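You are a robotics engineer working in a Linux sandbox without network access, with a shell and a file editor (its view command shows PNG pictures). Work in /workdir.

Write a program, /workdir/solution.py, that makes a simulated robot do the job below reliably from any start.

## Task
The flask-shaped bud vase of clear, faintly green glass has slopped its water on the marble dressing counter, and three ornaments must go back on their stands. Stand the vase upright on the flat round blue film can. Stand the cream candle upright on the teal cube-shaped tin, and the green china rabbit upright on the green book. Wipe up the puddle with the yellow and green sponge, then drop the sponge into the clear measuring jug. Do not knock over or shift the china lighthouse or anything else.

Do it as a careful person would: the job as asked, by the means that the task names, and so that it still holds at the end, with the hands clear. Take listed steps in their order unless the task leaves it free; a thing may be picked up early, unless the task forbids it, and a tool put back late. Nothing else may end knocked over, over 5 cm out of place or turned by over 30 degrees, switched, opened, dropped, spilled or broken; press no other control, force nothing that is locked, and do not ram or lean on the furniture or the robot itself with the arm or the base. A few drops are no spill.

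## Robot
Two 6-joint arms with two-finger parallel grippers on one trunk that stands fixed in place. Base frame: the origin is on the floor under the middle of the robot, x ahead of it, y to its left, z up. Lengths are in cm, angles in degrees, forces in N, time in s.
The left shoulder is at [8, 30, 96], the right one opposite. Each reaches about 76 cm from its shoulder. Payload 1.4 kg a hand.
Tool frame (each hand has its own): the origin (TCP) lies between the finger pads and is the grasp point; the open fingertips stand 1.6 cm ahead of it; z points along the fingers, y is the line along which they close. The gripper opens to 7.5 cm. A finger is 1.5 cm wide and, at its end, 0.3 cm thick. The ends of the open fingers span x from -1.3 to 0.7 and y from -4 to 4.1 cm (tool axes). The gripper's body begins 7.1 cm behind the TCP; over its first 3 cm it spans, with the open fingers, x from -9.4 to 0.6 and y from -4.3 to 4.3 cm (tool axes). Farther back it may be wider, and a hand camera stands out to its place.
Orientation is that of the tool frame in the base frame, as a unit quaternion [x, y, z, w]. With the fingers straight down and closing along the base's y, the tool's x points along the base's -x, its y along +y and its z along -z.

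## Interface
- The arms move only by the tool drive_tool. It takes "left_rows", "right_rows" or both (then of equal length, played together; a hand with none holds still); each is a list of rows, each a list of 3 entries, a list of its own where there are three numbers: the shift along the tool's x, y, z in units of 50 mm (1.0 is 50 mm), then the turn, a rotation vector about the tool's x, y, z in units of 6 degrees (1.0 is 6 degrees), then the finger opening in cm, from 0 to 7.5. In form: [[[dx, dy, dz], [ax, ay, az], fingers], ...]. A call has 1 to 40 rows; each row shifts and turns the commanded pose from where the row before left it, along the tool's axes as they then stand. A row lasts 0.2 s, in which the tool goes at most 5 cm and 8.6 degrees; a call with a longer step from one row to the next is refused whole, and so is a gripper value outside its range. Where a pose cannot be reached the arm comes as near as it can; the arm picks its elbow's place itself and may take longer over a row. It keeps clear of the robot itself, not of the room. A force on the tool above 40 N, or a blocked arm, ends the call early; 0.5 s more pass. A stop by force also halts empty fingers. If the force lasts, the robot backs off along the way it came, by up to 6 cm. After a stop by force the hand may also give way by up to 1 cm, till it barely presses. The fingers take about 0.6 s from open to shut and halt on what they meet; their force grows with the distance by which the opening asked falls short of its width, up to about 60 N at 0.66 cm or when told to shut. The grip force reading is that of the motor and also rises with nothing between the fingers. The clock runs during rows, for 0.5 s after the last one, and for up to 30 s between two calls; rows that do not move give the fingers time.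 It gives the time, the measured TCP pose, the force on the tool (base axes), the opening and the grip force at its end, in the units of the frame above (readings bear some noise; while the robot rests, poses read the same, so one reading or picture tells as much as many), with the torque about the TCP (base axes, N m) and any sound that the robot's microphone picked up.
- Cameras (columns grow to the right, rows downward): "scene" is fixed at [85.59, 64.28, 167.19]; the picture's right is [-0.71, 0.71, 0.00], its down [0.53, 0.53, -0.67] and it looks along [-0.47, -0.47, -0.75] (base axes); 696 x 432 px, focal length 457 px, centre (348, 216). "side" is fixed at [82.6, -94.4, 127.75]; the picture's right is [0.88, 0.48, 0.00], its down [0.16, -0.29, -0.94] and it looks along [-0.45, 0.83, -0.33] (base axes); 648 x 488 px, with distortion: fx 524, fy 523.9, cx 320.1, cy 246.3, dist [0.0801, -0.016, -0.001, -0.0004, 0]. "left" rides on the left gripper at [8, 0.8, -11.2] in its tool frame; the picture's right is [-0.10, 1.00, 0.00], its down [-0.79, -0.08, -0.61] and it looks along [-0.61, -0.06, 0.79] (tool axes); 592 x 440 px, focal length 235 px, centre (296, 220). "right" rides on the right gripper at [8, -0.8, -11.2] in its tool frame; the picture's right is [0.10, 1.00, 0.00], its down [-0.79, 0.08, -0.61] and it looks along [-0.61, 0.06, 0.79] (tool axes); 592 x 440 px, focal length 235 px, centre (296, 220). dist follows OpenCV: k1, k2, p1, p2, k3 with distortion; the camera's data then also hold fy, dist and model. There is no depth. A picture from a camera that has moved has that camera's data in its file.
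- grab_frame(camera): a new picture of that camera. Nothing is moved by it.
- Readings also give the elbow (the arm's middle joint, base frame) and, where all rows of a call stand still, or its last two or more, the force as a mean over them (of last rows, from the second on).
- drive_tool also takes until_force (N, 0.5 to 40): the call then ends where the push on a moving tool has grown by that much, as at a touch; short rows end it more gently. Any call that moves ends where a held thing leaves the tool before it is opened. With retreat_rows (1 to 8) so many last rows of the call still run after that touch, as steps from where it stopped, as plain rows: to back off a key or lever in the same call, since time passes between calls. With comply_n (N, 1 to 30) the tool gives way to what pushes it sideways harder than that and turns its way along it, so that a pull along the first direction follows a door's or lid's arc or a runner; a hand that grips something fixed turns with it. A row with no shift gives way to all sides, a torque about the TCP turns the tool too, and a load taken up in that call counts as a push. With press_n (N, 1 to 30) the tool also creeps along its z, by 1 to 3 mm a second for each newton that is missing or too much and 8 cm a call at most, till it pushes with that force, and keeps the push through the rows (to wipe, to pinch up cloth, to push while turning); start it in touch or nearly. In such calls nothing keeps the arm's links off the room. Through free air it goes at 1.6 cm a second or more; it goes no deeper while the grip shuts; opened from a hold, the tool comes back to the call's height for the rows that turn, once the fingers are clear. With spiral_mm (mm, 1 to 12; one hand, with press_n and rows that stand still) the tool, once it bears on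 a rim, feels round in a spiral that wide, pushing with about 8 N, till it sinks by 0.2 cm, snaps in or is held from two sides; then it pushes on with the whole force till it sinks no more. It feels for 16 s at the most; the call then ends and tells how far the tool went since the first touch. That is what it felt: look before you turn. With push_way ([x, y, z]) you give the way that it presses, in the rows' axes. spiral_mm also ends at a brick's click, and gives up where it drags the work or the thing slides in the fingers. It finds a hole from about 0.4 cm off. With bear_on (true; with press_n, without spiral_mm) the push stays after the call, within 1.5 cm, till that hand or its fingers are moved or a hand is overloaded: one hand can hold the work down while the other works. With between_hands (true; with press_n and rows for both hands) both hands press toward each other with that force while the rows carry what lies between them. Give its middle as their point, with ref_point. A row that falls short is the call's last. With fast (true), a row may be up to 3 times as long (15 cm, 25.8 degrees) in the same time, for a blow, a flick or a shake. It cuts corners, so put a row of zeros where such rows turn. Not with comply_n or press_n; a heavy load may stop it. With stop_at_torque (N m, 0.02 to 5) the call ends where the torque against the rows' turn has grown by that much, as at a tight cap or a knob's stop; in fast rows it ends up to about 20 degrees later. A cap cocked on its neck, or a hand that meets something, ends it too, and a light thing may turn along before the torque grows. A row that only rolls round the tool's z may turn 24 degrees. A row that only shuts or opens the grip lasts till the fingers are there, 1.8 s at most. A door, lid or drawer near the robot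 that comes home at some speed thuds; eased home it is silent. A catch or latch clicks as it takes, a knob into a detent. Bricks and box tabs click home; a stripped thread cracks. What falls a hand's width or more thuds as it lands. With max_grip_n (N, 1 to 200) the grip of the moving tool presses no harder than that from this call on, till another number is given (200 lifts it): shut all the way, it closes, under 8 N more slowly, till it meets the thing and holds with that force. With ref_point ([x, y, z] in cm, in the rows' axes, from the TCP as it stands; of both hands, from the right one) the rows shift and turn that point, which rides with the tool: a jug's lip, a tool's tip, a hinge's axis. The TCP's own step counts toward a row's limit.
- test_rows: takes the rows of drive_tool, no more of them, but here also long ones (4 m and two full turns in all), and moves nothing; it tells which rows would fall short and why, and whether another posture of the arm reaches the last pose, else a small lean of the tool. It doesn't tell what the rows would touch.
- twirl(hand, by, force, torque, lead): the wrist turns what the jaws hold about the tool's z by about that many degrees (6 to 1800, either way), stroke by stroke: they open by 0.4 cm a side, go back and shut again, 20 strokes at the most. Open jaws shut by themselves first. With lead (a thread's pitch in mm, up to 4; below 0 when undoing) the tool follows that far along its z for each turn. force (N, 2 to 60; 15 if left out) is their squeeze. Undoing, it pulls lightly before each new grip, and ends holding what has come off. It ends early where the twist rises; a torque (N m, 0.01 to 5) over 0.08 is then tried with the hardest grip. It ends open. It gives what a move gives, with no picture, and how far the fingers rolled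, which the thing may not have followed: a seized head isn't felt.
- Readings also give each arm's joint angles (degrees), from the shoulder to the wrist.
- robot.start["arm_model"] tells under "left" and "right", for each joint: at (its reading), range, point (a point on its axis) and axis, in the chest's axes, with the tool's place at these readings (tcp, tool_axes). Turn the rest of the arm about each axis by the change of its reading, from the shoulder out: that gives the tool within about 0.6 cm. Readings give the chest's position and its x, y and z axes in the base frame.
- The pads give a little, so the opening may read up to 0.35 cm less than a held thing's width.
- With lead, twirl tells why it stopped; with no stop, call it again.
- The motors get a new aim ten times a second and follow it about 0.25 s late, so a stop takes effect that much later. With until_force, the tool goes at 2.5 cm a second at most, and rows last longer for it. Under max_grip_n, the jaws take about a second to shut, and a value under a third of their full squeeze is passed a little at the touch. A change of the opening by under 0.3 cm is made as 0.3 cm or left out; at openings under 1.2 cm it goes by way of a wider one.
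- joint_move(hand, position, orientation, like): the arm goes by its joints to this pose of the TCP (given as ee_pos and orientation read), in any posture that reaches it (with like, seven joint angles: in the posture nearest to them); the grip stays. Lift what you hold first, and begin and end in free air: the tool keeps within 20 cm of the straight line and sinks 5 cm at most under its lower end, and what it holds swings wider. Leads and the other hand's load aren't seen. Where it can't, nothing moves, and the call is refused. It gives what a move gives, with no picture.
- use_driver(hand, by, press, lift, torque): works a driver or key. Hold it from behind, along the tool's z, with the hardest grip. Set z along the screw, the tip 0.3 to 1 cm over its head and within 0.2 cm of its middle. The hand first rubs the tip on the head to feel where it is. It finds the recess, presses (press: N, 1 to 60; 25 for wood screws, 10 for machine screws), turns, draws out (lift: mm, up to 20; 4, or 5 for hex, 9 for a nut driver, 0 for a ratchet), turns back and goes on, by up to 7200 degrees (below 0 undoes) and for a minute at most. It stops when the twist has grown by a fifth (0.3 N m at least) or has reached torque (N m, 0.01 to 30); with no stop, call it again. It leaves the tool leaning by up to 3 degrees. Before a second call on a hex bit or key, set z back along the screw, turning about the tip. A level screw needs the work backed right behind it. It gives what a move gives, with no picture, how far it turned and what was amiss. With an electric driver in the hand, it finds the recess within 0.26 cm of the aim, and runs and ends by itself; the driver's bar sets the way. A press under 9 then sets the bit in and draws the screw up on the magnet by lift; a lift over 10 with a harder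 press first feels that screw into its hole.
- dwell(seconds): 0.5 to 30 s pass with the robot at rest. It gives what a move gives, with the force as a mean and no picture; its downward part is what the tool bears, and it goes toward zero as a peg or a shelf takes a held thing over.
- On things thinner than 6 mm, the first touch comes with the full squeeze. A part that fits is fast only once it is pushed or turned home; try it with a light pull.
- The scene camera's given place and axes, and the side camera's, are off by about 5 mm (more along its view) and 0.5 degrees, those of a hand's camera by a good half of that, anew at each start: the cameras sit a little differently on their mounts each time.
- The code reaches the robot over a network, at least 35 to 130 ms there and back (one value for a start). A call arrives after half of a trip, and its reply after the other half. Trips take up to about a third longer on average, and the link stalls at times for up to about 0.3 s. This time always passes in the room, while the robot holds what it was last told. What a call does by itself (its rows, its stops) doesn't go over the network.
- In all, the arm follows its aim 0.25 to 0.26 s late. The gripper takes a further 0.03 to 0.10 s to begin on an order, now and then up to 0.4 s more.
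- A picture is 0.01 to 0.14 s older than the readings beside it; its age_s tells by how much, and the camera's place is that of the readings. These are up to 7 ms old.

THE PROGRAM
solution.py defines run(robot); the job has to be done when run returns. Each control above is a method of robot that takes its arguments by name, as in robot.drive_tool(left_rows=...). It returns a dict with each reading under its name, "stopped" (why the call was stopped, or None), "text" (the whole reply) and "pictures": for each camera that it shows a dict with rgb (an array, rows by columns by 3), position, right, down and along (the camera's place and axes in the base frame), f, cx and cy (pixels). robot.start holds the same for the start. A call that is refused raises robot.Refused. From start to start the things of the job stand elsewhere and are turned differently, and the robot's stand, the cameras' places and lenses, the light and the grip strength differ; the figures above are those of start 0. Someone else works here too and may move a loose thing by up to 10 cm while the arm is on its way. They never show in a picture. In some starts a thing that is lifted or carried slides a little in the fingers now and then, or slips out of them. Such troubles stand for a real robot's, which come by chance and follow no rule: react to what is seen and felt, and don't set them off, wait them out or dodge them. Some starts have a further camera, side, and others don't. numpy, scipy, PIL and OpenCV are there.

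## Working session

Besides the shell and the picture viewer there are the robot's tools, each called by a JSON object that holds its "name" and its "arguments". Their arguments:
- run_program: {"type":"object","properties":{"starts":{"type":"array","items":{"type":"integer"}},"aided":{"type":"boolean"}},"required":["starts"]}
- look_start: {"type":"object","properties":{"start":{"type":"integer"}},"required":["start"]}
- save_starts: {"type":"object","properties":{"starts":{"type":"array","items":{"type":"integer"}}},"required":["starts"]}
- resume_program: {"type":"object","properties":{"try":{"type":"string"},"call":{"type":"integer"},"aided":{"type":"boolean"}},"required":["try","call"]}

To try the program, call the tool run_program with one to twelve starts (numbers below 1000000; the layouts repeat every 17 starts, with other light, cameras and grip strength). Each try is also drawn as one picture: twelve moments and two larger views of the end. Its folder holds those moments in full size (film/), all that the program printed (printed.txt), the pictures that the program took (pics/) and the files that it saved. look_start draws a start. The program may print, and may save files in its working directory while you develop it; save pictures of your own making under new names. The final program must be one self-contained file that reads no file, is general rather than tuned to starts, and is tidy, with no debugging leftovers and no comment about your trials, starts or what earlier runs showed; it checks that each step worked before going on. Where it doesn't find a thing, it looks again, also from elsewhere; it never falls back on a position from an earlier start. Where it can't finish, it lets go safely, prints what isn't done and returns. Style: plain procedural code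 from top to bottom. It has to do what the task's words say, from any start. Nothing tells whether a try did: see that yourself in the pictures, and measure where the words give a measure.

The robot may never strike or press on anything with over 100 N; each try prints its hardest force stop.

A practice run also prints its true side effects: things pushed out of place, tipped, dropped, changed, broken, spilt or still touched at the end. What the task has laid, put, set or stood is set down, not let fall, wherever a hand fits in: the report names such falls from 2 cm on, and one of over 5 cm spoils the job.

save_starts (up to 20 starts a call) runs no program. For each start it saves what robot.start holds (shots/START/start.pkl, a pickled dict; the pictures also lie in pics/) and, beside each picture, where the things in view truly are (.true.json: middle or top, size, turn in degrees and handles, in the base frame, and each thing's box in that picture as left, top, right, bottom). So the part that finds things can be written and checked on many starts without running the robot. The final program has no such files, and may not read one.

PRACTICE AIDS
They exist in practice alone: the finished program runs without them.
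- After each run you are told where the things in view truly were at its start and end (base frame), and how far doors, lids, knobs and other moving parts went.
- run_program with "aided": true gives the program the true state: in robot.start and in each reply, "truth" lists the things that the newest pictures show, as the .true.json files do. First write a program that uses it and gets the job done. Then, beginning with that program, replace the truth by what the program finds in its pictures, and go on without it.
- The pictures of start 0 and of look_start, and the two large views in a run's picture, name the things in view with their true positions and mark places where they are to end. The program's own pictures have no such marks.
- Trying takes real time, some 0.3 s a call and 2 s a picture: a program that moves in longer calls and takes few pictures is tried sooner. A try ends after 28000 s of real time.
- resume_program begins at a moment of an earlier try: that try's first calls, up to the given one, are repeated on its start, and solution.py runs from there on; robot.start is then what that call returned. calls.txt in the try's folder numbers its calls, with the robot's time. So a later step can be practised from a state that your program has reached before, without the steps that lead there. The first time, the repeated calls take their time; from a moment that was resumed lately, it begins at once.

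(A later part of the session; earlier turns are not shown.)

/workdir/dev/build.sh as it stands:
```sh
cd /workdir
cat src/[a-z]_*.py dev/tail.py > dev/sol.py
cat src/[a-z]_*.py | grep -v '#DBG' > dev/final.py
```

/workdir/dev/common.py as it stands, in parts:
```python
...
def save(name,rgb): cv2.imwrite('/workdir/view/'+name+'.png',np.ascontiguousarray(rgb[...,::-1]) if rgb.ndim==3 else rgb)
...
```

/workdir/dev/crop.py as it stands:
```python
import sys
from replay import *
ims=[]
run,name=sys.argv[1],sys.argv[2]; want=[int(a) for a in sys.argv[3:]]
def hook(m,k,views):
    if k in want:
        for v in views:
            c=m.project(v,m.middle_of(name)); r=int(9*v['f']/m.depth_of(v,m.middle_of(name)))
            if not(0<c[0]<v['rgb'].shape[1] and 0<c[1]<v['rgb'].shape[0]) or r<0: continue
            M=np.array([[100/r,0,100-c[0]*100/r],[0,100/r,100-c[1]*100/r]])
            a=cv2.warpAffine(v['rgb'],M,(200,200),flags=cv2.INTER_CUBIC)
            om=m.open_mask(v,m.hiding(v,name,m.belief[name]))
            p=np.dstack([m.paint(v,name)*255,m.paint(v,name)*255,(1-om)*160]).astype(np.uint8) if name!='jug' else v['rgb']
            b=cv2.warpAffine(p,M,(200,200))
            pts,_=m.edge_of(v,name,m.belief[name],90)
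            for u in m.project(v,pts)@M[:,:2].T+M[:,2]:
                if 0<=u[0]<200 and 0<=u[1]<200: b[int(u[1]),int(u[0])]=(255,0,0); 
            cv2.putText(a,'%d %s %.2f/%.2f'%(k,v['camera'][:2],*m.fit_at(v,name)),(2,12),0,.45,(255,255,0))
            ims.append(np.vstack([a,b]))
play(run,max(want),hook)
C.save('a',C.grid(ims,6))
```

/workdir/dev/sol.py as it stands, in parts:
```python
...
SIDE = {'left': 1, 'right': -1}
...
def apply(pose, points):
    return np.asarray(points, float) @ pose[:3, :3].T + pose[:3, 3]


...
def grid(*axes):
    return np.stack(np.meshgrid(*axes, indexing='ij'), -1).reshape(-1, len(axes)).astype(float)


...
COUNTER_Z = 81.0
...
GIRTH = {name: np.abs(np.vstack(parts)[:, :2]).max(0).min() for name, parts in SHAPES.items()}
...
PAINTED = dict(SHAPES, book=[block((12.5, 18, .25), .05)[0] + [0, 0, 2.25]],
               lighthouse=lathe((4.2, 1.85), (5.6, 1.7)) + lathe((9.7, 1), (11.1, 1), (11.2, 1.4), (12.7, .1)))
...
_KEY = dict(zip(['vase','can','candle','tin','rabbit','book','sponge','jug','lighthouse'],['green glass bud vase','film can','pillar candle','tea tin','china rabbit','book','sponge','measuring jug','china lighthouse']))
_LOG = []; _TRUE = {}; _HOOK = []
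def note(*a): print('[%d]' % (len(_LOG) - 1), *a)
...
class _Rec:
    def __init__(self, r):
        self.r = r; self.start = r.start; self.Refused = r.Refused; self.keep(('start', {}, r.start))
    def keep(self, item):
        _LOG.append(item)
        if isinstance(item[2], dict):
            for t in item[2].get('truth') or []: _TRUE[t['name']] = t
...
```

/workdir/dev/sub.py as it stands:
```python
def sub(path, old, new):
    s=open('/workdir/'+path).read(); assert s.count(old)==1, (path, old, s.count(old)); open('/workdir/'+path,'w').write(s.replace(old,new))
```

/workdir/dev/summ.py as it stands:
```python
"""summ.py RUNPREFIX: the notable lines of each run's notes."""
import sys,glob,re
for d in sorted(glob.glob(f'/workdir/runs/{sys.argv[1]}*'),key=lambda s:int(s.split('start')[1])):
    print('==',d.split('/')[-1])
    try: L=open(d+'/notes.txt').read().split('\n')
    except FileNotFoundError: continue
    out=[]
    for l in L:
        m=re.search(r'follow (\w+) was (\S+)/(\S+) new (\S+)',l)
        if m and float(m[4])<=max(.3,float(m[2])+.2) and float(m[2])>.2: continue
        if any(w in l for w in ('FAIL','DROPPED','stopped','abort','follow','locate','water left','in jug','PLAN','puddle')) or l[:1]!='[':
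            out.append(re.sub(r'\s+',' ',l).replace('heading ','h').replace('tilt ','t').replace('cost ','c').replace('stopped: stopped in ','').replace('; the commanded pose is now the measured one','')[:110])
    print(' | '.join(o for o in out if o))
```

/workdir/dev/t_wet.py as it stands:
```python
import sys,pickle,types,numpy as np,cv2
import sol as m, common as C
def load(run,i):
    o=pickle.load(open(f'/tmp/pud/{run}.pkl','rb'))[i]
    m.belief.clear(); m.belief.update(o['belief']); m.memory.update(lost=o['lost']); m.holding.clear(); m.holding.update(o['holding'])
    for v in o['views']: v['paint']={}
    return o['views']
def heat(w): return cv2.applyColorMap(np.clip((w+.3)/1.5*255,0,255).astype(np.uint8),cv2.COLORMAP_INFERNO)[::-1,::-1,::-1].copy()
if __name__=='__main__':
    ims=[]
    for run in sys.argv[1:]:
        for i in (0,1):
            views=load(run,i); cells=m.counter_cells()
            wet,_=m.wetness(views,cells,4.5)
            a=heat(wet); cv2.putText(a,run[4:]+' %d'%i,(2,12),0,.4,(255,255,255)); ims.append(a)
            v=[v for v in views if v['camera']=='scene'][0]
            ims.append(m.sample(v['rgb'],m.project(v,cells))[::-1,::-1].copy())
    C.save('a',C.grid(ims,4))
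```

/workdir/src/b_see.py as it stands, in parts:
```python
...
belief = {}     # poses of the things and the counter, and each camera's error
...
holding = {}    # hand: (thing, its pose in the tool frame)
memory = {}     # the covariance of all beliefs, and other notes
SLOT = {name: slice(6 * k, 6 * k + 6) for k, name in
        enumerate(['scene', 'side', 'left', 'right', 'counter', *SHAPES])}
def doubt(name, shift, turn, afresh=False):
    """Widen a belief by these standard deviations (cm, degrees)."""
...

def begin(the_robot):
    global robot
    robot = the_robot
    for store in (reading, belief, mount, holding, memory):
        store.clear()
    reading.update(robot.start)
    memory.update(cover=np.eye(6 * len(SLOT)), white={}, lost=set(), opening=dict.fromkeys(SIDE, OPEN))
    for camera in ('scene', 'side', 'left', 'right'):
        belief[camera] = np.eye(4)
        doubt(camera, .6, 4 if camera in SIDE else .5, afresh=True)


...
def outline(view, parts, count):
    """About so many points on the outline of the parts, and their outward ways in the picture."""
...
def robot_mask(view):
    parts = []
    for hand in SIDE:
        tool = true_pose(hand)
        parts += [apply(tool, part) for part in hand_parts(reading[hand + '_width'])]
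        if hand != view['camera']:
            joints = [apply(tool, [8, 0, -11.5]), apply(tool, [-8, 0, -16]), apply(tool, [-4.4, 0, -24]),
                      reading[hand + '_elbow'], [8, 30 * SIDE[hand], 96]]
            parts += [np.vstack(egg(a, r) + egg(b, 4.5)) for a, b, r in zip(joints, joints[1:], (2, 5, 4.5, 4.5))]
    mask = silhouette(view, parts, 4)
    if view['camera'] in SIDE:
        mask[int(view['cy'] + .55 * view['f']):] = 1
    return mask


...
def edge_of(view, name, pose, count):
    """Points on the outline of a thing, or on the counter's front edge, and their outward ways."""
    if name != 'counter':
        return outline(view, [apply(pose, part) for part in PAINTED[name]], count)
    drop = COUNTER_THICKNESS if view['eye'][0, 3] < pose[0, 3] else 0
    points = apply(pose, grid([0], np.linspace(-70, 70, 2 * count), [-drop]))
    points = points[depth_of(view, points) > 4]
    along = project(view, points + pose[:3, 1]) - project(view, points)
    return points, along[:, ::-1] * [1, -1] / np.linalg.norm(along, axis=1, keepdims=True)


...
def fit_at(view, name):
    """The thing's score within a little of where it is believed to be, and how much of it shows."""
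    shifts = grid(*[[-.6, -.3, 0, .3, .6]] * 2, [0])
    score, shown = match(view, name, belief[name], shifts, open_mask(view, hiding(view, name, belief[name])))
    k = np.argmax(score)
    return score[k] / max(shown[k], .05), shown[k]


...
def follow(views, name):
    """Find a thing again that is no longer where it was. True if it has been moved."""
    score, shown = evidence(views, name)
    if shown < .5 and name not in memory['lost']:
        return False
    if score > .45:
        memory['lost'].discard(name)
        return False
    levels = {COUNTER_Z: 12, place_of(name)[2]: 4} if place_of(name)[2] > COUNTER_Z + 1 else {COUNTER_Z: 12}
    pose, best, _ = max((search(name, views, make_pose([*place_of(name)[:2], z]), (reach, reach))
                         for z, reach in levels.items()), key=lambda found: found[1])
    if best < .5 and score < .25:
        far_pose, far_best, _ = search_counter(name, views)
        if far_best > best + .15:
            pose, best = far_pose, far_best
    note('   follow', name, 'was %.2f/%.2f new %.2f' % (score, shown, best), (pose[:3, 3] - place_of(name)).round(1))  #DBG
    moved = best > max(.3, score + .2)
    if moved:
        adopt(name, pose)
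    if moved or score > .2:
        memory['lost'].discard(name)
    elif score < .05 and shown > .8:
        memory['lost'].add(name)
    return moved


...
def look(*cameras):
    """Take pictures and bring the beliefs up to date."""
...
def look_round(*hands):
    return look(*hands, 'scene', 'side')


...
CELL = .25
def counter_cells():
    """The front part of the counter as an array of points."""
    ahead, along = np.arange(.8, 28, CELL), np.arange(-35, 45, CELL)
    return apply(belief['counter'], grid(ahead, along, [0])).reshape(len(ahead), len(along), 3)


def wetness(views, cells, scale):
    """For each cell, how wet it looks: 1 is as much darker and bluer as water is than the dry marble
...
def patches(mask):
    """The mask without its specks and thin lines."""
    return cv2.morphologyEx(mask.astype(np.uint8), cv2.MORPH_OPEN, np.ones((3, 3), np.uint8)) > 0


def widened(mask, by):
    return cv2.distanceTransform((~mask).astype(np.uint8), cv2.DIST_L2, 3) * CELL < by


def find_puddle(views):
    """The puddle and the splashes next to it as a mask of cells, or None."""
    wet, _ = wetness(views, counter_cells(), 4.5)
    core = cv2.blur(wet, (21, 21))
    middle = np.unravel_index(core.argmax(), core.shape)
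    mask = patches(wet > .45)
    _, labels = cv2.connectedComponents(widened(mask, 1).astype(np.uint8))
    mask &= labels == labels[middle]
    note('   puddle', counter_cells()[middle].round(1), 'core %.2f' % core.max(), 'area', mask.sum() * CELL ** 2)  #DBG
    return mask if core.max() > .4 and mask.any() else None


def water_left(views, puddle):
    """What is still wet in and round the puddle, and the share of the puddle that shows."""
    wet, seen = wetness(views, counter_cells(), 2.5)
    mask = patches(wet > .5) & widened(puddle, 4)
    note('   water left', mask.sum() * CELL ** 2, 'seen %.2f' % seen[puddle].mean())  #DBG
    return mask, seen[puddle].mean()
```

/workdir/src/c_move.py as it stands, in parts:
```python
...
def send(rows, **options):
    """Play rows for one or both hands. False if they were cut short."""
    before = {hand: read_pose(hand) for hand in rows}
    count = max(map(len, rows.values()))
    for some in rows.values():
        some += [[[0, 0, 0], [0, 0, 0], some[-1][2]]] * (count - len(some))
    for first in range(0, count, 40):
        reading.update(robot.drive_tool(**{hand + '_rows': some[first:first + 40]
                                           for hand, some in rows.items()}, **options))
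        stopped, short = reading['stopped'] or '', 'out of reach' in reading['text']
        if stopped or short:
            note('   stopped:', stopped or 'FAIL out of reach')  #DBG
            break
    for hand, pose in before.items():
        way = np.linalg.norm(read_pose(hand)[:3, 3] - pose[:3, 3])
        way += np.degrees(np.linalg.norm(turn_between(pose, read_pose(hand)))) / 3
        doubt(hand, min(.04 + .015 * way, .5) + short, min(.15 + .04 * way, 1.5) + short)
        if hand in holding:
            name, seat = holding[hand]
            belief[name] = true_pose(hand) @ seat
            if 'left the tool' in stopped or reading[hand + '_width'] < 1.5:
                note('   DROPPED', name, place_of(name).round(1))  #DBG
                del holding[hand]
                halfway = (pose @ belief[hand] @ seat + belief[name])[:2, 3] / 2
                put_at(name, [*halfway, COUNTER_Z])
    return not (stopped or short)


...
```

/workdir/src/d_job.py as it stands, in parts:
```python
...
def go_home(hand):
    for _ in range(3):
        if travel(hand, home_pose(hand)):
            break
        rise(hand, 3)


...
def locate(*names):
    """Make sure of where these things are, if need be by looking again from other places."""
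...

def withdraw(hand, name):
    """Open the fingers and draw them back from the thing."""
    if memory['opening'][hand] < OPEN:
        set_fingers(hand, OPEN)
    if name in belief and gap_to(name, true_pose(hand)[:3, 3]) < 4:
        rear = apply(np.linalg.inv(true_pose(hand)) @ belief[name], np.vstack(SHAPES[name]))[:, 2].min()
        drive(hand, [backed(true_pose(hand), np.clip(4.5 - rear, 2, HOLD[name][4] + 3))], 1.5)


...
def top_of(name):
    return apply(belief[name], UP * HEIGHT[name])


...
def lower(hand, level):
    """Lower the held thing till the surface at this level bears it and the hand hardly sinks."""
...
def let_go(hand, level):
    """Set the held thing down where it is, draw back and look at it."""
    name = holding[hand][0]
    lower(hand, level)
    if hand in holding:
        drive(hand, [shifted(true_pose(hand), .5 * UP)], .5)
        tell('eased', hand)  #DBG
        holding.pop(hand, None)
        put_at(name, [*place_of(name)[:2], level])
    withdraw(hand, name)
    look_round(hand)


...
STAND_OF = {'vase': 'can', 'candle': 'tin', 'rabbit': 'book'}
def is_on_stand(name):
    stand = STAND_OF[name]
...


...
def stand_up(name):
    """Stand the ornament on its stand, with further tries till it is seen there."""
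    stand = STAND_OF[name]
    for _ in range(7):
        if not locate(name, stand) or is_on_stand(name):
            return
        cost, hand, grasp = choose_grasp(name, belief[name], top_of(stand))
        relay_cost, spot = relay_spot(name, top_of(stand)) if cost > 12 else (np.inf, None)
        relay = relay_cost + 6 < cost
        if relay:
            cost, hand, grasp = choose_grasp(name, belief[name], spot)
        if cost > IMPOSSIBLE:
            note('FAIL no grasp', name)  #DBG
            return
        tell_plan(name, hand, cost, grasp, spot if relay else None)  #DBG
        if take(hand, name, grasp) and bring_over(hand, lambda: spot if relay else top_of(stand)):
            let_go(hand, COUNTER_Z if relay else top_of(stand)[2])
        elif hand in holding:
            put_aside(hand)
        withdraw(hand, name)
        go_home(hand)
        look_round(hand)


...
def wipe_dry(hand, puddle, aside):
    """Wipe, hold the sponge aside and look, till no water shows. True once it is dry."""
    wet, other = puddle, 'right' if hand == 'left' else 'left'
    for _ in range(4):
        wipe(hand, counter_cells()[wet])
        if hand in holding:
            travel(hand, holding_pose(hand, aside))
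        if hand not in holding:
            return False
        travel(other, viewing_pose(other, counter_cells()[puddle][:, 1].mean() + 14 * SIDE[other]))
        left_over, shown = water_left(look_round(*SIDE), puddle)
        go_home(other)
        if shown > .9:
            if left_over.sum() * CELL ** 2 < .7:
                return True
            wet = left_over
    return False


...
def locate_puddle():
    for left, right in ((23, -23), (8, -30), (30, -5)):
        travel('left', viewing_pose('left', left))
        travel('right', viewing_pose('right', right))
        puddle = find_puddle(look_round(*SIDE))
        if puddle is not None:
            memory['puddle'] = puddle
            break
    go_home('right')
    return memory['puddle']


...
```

View /workdir/view/b.png

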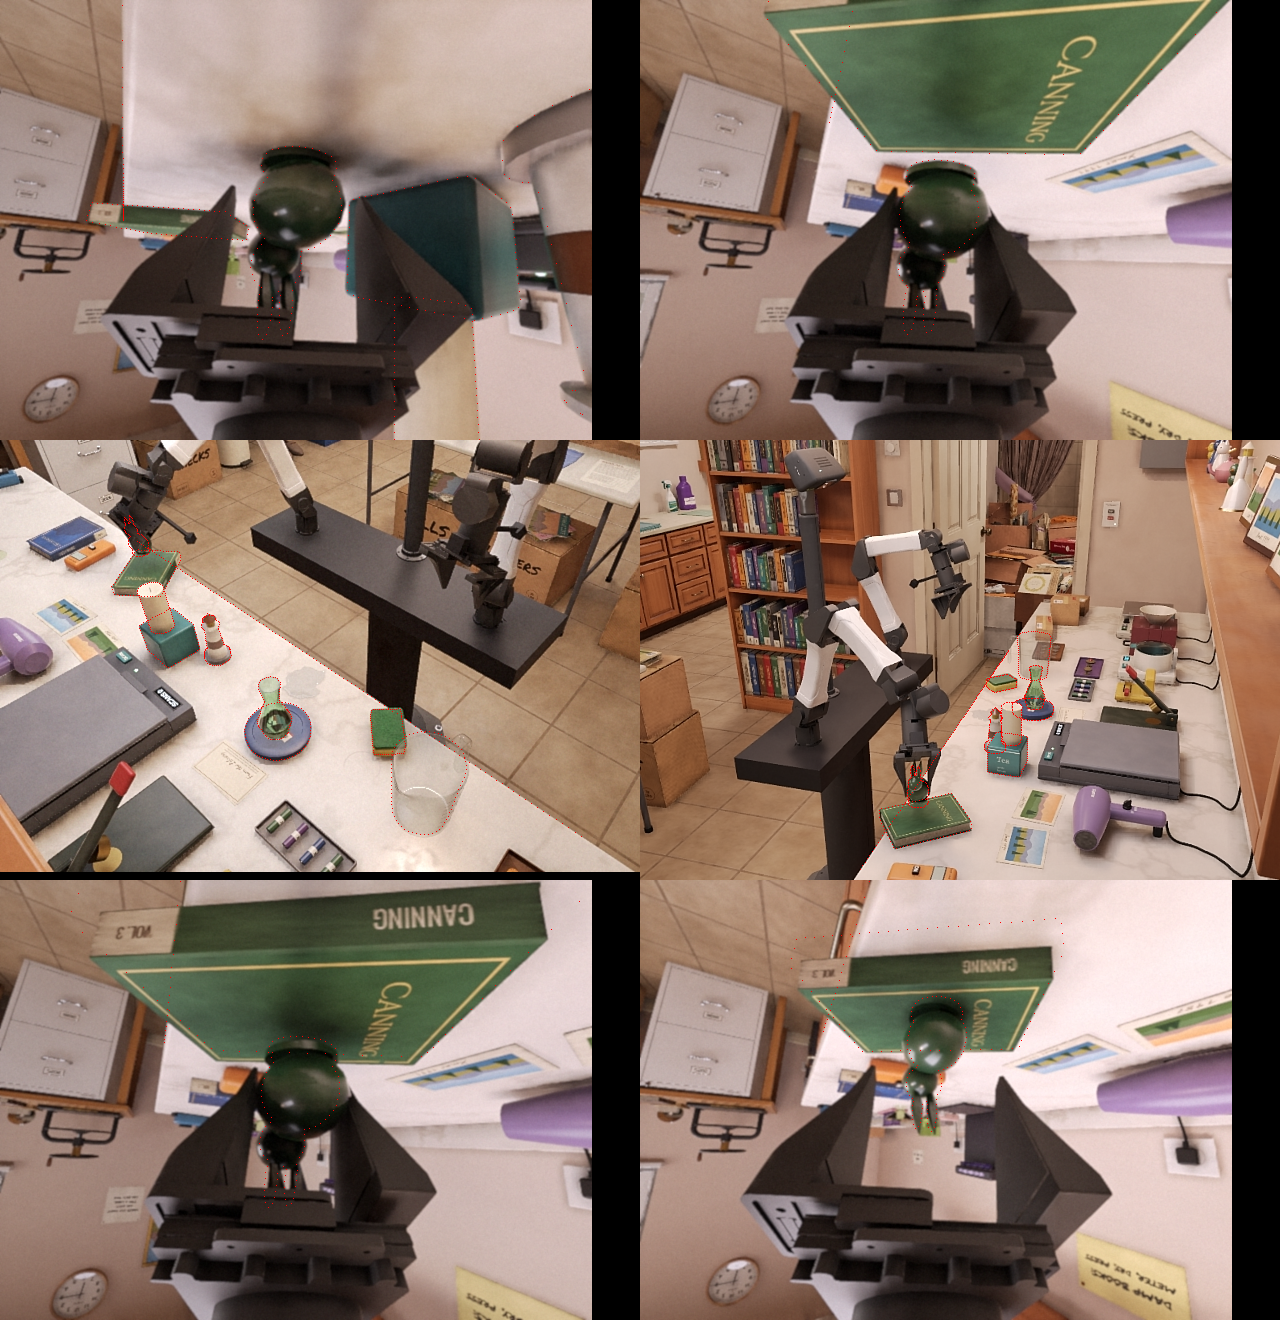

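```bash
cd /workdir/dev; python - <<'EOF'
from sub import sub
sub('src/b_see.py','''    if name != 'counter':
        return outline(view, [apply(pose, part) for part in PAINTED[name]], count)
''','''    if name != 'counter':
        points, normals = outline(view, [apply(pose, part) for part in PAINTED[name]], count)
        if name == 'book':      # the long side that faces the camera may be the green spine
            across = apply(np.linalg.inv(pose), np.vstack([view['eye'][:3, 3], points]))[:, 0]
            sure = (across[1:] * np.sign(across[0]) < GIRTH[name] - .2) | (abs(across[0]) < GIRTH[name])
            return points[sure], normals[sure]
        return points, normals
''')
sub('src/b_see.py','''white={}, lost=set(), opening''','''white={}, usual={}, lost=set(), wet=[],
                  opening''')
sub('src/b_see.py','''    if shown < .5 and name not in memory['lost']:
        return False
    if score > .45:
''','''    if shown < .5 and name not in memory['lost']:
        return False
    memory['usual'][name] = max(score, memory['usual'].get(name, .6))
    if score > .7 * memory['usual'][name]:
''')
sub('src/b_see.py','''    moved = best > max(.3, score + .2)
''','''    moved = best > max(.3, score + .12 + .15 / max(shown, .5))
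''')
sub('src/b_see.py','''def begin(the_robot):''','''def doubt_hand(hand, way):
    """A hand's error changes as it goes this far, but its shift stays small."""
    shift, first = min(.04 + .015 * way, .5), SLOT[hand].start
    kept = np.sqrt(1 - (shift / .8) ** 2)
    belief[hand][:3, 3] *= kept
    memory['cover'][first:first + 3] *= kept
    memory['cover'][:, first:first + 3] *= kept
    doubt(hand, shift, min(.15 + .04 * way, 1.5))


def begin(the_robot):''')
sub('src/c_move.py','''        doubt(hand, min(.04 + .015 * way, .5) + short, min(.15 + .04 * way, 1.5) + short)
''','''        doubt_hand(hand, way + 30 * short)
''')
sub('src/b_see.py','''np.arange(.8, 28, CELL)''','''np.arange(.8, 25, CELL)''')
sub('src/b_see.py','''    """The puddle and the splashes next to it as a mask of cells, or None."""
    wet, _ = wetness(views, counter_cells(), 4.5)
    core = cv2.blur(wet, (21, 21))
    middle = np.unravel_index(core.argmax(), core.shape)
    mask = patches(wet > .45)
    _, labels = cv2.connectedComponents(widened(mask, 1).astype(np.uint8))
    mask &= labels == labels[middle]
    note('   puddle', counter_cells()[middle].round(1), 'core %.2f' % core.max(), 'area', mask.sum() * CELL ** 2)  #DBG
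    return mask if core.max() > .4 and mask.any() else None
''','''    """The puddle as a mask of cells, or None: unlike shadows, it is the same compact patch in all looks."""
    cells = counter_cells()
    wet, _ = wetness(views, cells, 4.5)
    memory['wet'].append(wet)
    core, round_about = (cv2.blur(np.mean(memory['wet'], 0), (size, size), borderType=cv2.BORDER_CONSTANT)
                         for size in (23, 55))
    middle = np.unravel_index(np.argmax(core - round_about), core.shape)
    mask = patches(wet > .55 * core[middle]) & (np.linalg.norm(cells - cells[middle], axis=2) < 8)
    _, labels = cv2.connectedComponents(widened(mask, .6).astype(np.uint8))
    mask &= labels == labels[middle]
    note('   puddle', cells[middle].round(1), 'core %.2f' % core[middle], 'area', mask.sum() * CELL ** 2)  #DBG
    return mask if core[middle] > .35 and mask.any() else None
''')
sub('src/d_job.py','''        left_over, shown = water_left(look_round(*SIDE), puddle)
        go_home(other)
''','''        views = look(other)
        go_home(other)
        left_over, shown = water_left(views + look_round(hand), puddle)
''')
sub('src/d_job.py','''    go_home('right')
    return''','''    for hand in SIDE:
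        go_home(hand)
    return''')
sub('src/d_job.py','''    """Stand the ornament on its stand, with further tries till it is seen there."""
    stand = STAND_OF[name]
    for _ in range(7):
        if not locate(name, stand) or is_on_stand(name):
            return
''','''    """Stand the ornament on its stand, with further tries till it has been set down and seen there."""
    stand, set_down = STAND_OF[name], False
    for _ in range(7):
        if not locate(name, stand) or set_down and is_on_stand(name):
            return
''')
sub('src/d_job.py','''            let_go(hand, COUNTER_Z if relay else top_of(stand)[2])
''','''            set_down = let_go(hand, COUNTER_Z if relay else top_of(stand)[2]) and not relay
''')
sub('src/d_job.py','''    """Set the held thing down where it is, draw back and look at it."""
    name = holding[hand][0]
    lower(hand, level)
    if hand in holding:
''','''    """Set the held thing down where it is, draw back and look at it; False if it fell."""
    name = holding[hand][0]
    lower(hand, level)
    held = hand in holding
    if held:
''')
sub('src/d_job.py','''    withdraw(hand, name)
    look_round(hand)


def free''','''    withdraw(hand, name)
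    look_round(hand)
    return held


def free''')
EOF
sh build.sh; cat > t.py <<'EOF'
from t_wet import *
import glob
ims=[]
for f in sorted(glob.glob('/tmp/pud/*.pkl')):
    run=f.split('/')[-1][:-4]; m.memory['wet']=[]; print(run,end=' ')
    views=load(run,0); m.find_puddle(views); print('   book',[round(float(m.fit_at(v,'book')[0]),2) for v in views],end=' ')
    views=load(run,1); p=m.find_puddle(views); w=m.memory['wet'][-1]
    a=heat(w); a[(p&~(cv2.erode(p.astype(np.uint8),np.ones((3,3)))>0))[::-1,::-1]]=(0,255,0); ims.append(a)
C.save('a',C.grid(ims,4))
EOF
python t.py | paste - - | cut -c1-200
```

```text
009_start0 [-1]    puddle [40.6  3.8 81. ] core 0.87 area 52.0625	   book [0.96, 0.99, 0.96, 0.99] [-1]    puddle [40.5  3.7 81. ] core 0.89 area 49.6875
009_start1 [-1]    puddle [50.6  8.7 81. ] core 0.68 area 57.75	   book [1.0, 0.96, 0.97, 0.93] [-1]    puddle [51.   8.5 81. ] core 0.66 area 56.8125
009_start2 [-1]    puddle [50.  4. 81.] core 0.91 area 51.4375	   book [0.81, 0.99, 0.96, 0.88] [-1]    puddle [50.1  4.  81. ] core 0.91 area 51.5625
010_start37 [-1]    puddle [45.8  9.5 81. ] core 0.78 area 49.375	   book [1.0, 0.99, 0.96, 0.98] [-1]    puddle [46.1  9.5 81.1] core 0.74 area 49.375
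010_start38 [-1]    puddle [46.7  8.7 81. ] core 0.51 area 53.0625	   book [1.0, 0.94, 0.98, 0.99] [-1]    puddle [46.9  8.7 81. ] core 0.50 area 46.4375
010_start39 [-1]    puddle [45.7  9.2 81. ] core 0.65 area 58.1875	   book [1.0, 0.96, 0.95, 1.0] [-1]    puddle [45.9  9.2 81. ] core 0.63 area 53.8125
010_start40 [-1]    puddle [46.   8.3 81. ] core 0.73 area 49.125	   book [1.0, 0.99, 0.95, 0.96] [-1]    puddle [45.8  8.  81. ] core 0.68 area 44.25
010_start41 [-1]    puddle [39.6  7.7 81. ] core 0.59 area 50.8125	   book [0.85, 1.0, 0.97, 1.0] [-1]    puddle [39.6  7.7 81. ] core 0.60 area 43.4375
010_start42 [-1]    puddle [45.4  8.5 81. ] core 0.75 area 48.375	   book [1.0, 1.0, 0.95, 0.98] [-1]    puddle [45.5  8.5 81. ] core 0.66 area 41.0
010_start43 [-1]    puddle [50.4  9.3 81. ] core 0.80 area 49.6875	   book [0.99, 0.99, 0.91, 0.97] [-1]    puddle [50.4  9.3 81. ] core 0.75 area 47.4375
010_start45 [-1]    puddle [51.3  8.5 81. ] core 0.53 area 53.75	   book [0.99, 0.99, 0.99, 0.99] [-1]    puddle [51.3  8.5 81. ] core 0.56 area 50.4375
010_start46 [-1]    puddle [44.7 14.7 81. ] core 0.97 area 52.1875	   book [1.0, 0.98, 0.96, 1.0] [-1]    puddle [44.9 14.5 81. ] core 1.05 area 55.125
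010_start47 [-1]    puddle [45.4  9.  81. ] core 0.65 area 49.375	   book [1.0, 0.99, 0.93, 0.74] [-1]    puddle [45.4  8.5 81. ] core 0.63 area 45.4375
010_start48 [-1]    puddle [50.6  8.5 81. ] core 0.89 area 50.6875	   book [1.0, 0.99, 0.97, 1.0] [-1]    puddle [51.   8.5 81.1] core 0.85 area 51.5
010_start49 [-1]    puddle [40.7  8.3 81. ] core 0.79 area 49.5625	   book [0.42, 0.93, 0.85, 0.87] [-1]    puddle [40.7  8.2 81. ] core 0.72 area 44.9375
```

View /workdir/view/a.png

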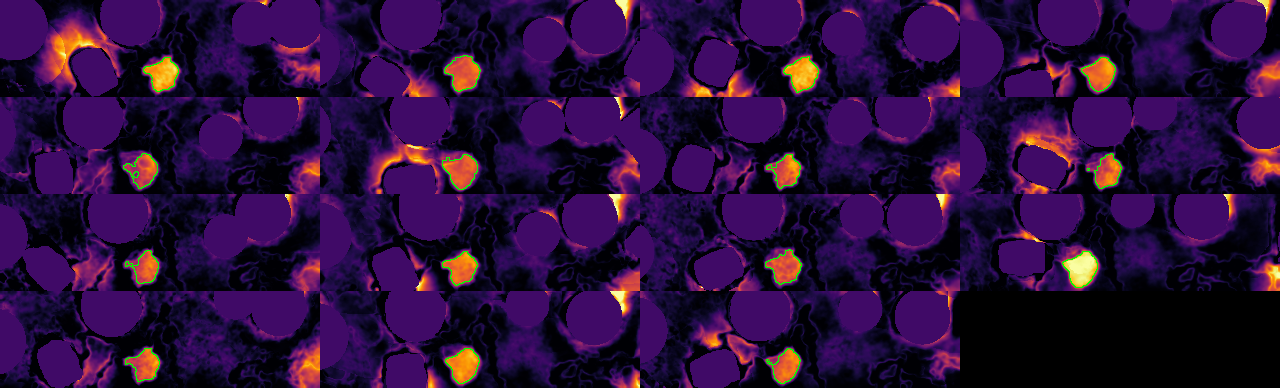

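```bash
cd /workdir/dev; python - <<'EOF'
from sub import sub
sub('dev/tail.py','''self.keep(('start', {}, r.start))
''','''self.keep(('start', {}, r.start))
        if NO_SIDE: self.start = dict(r.start, pictures={k: v for k, v in r.start['pictures'].items() if k != 'side'})
''')
sub('dev/tail.py','''_LOG = []; _TRUE''','''NO_SIDE = False
_LOG = []; _TRUE''')
EOF
cd ..; sh dev/build.sh; sed 's/^NO_SIDE = False/NO_SIDE = True/' dev/sol.py > solution.py
```

```text
(no output)
```

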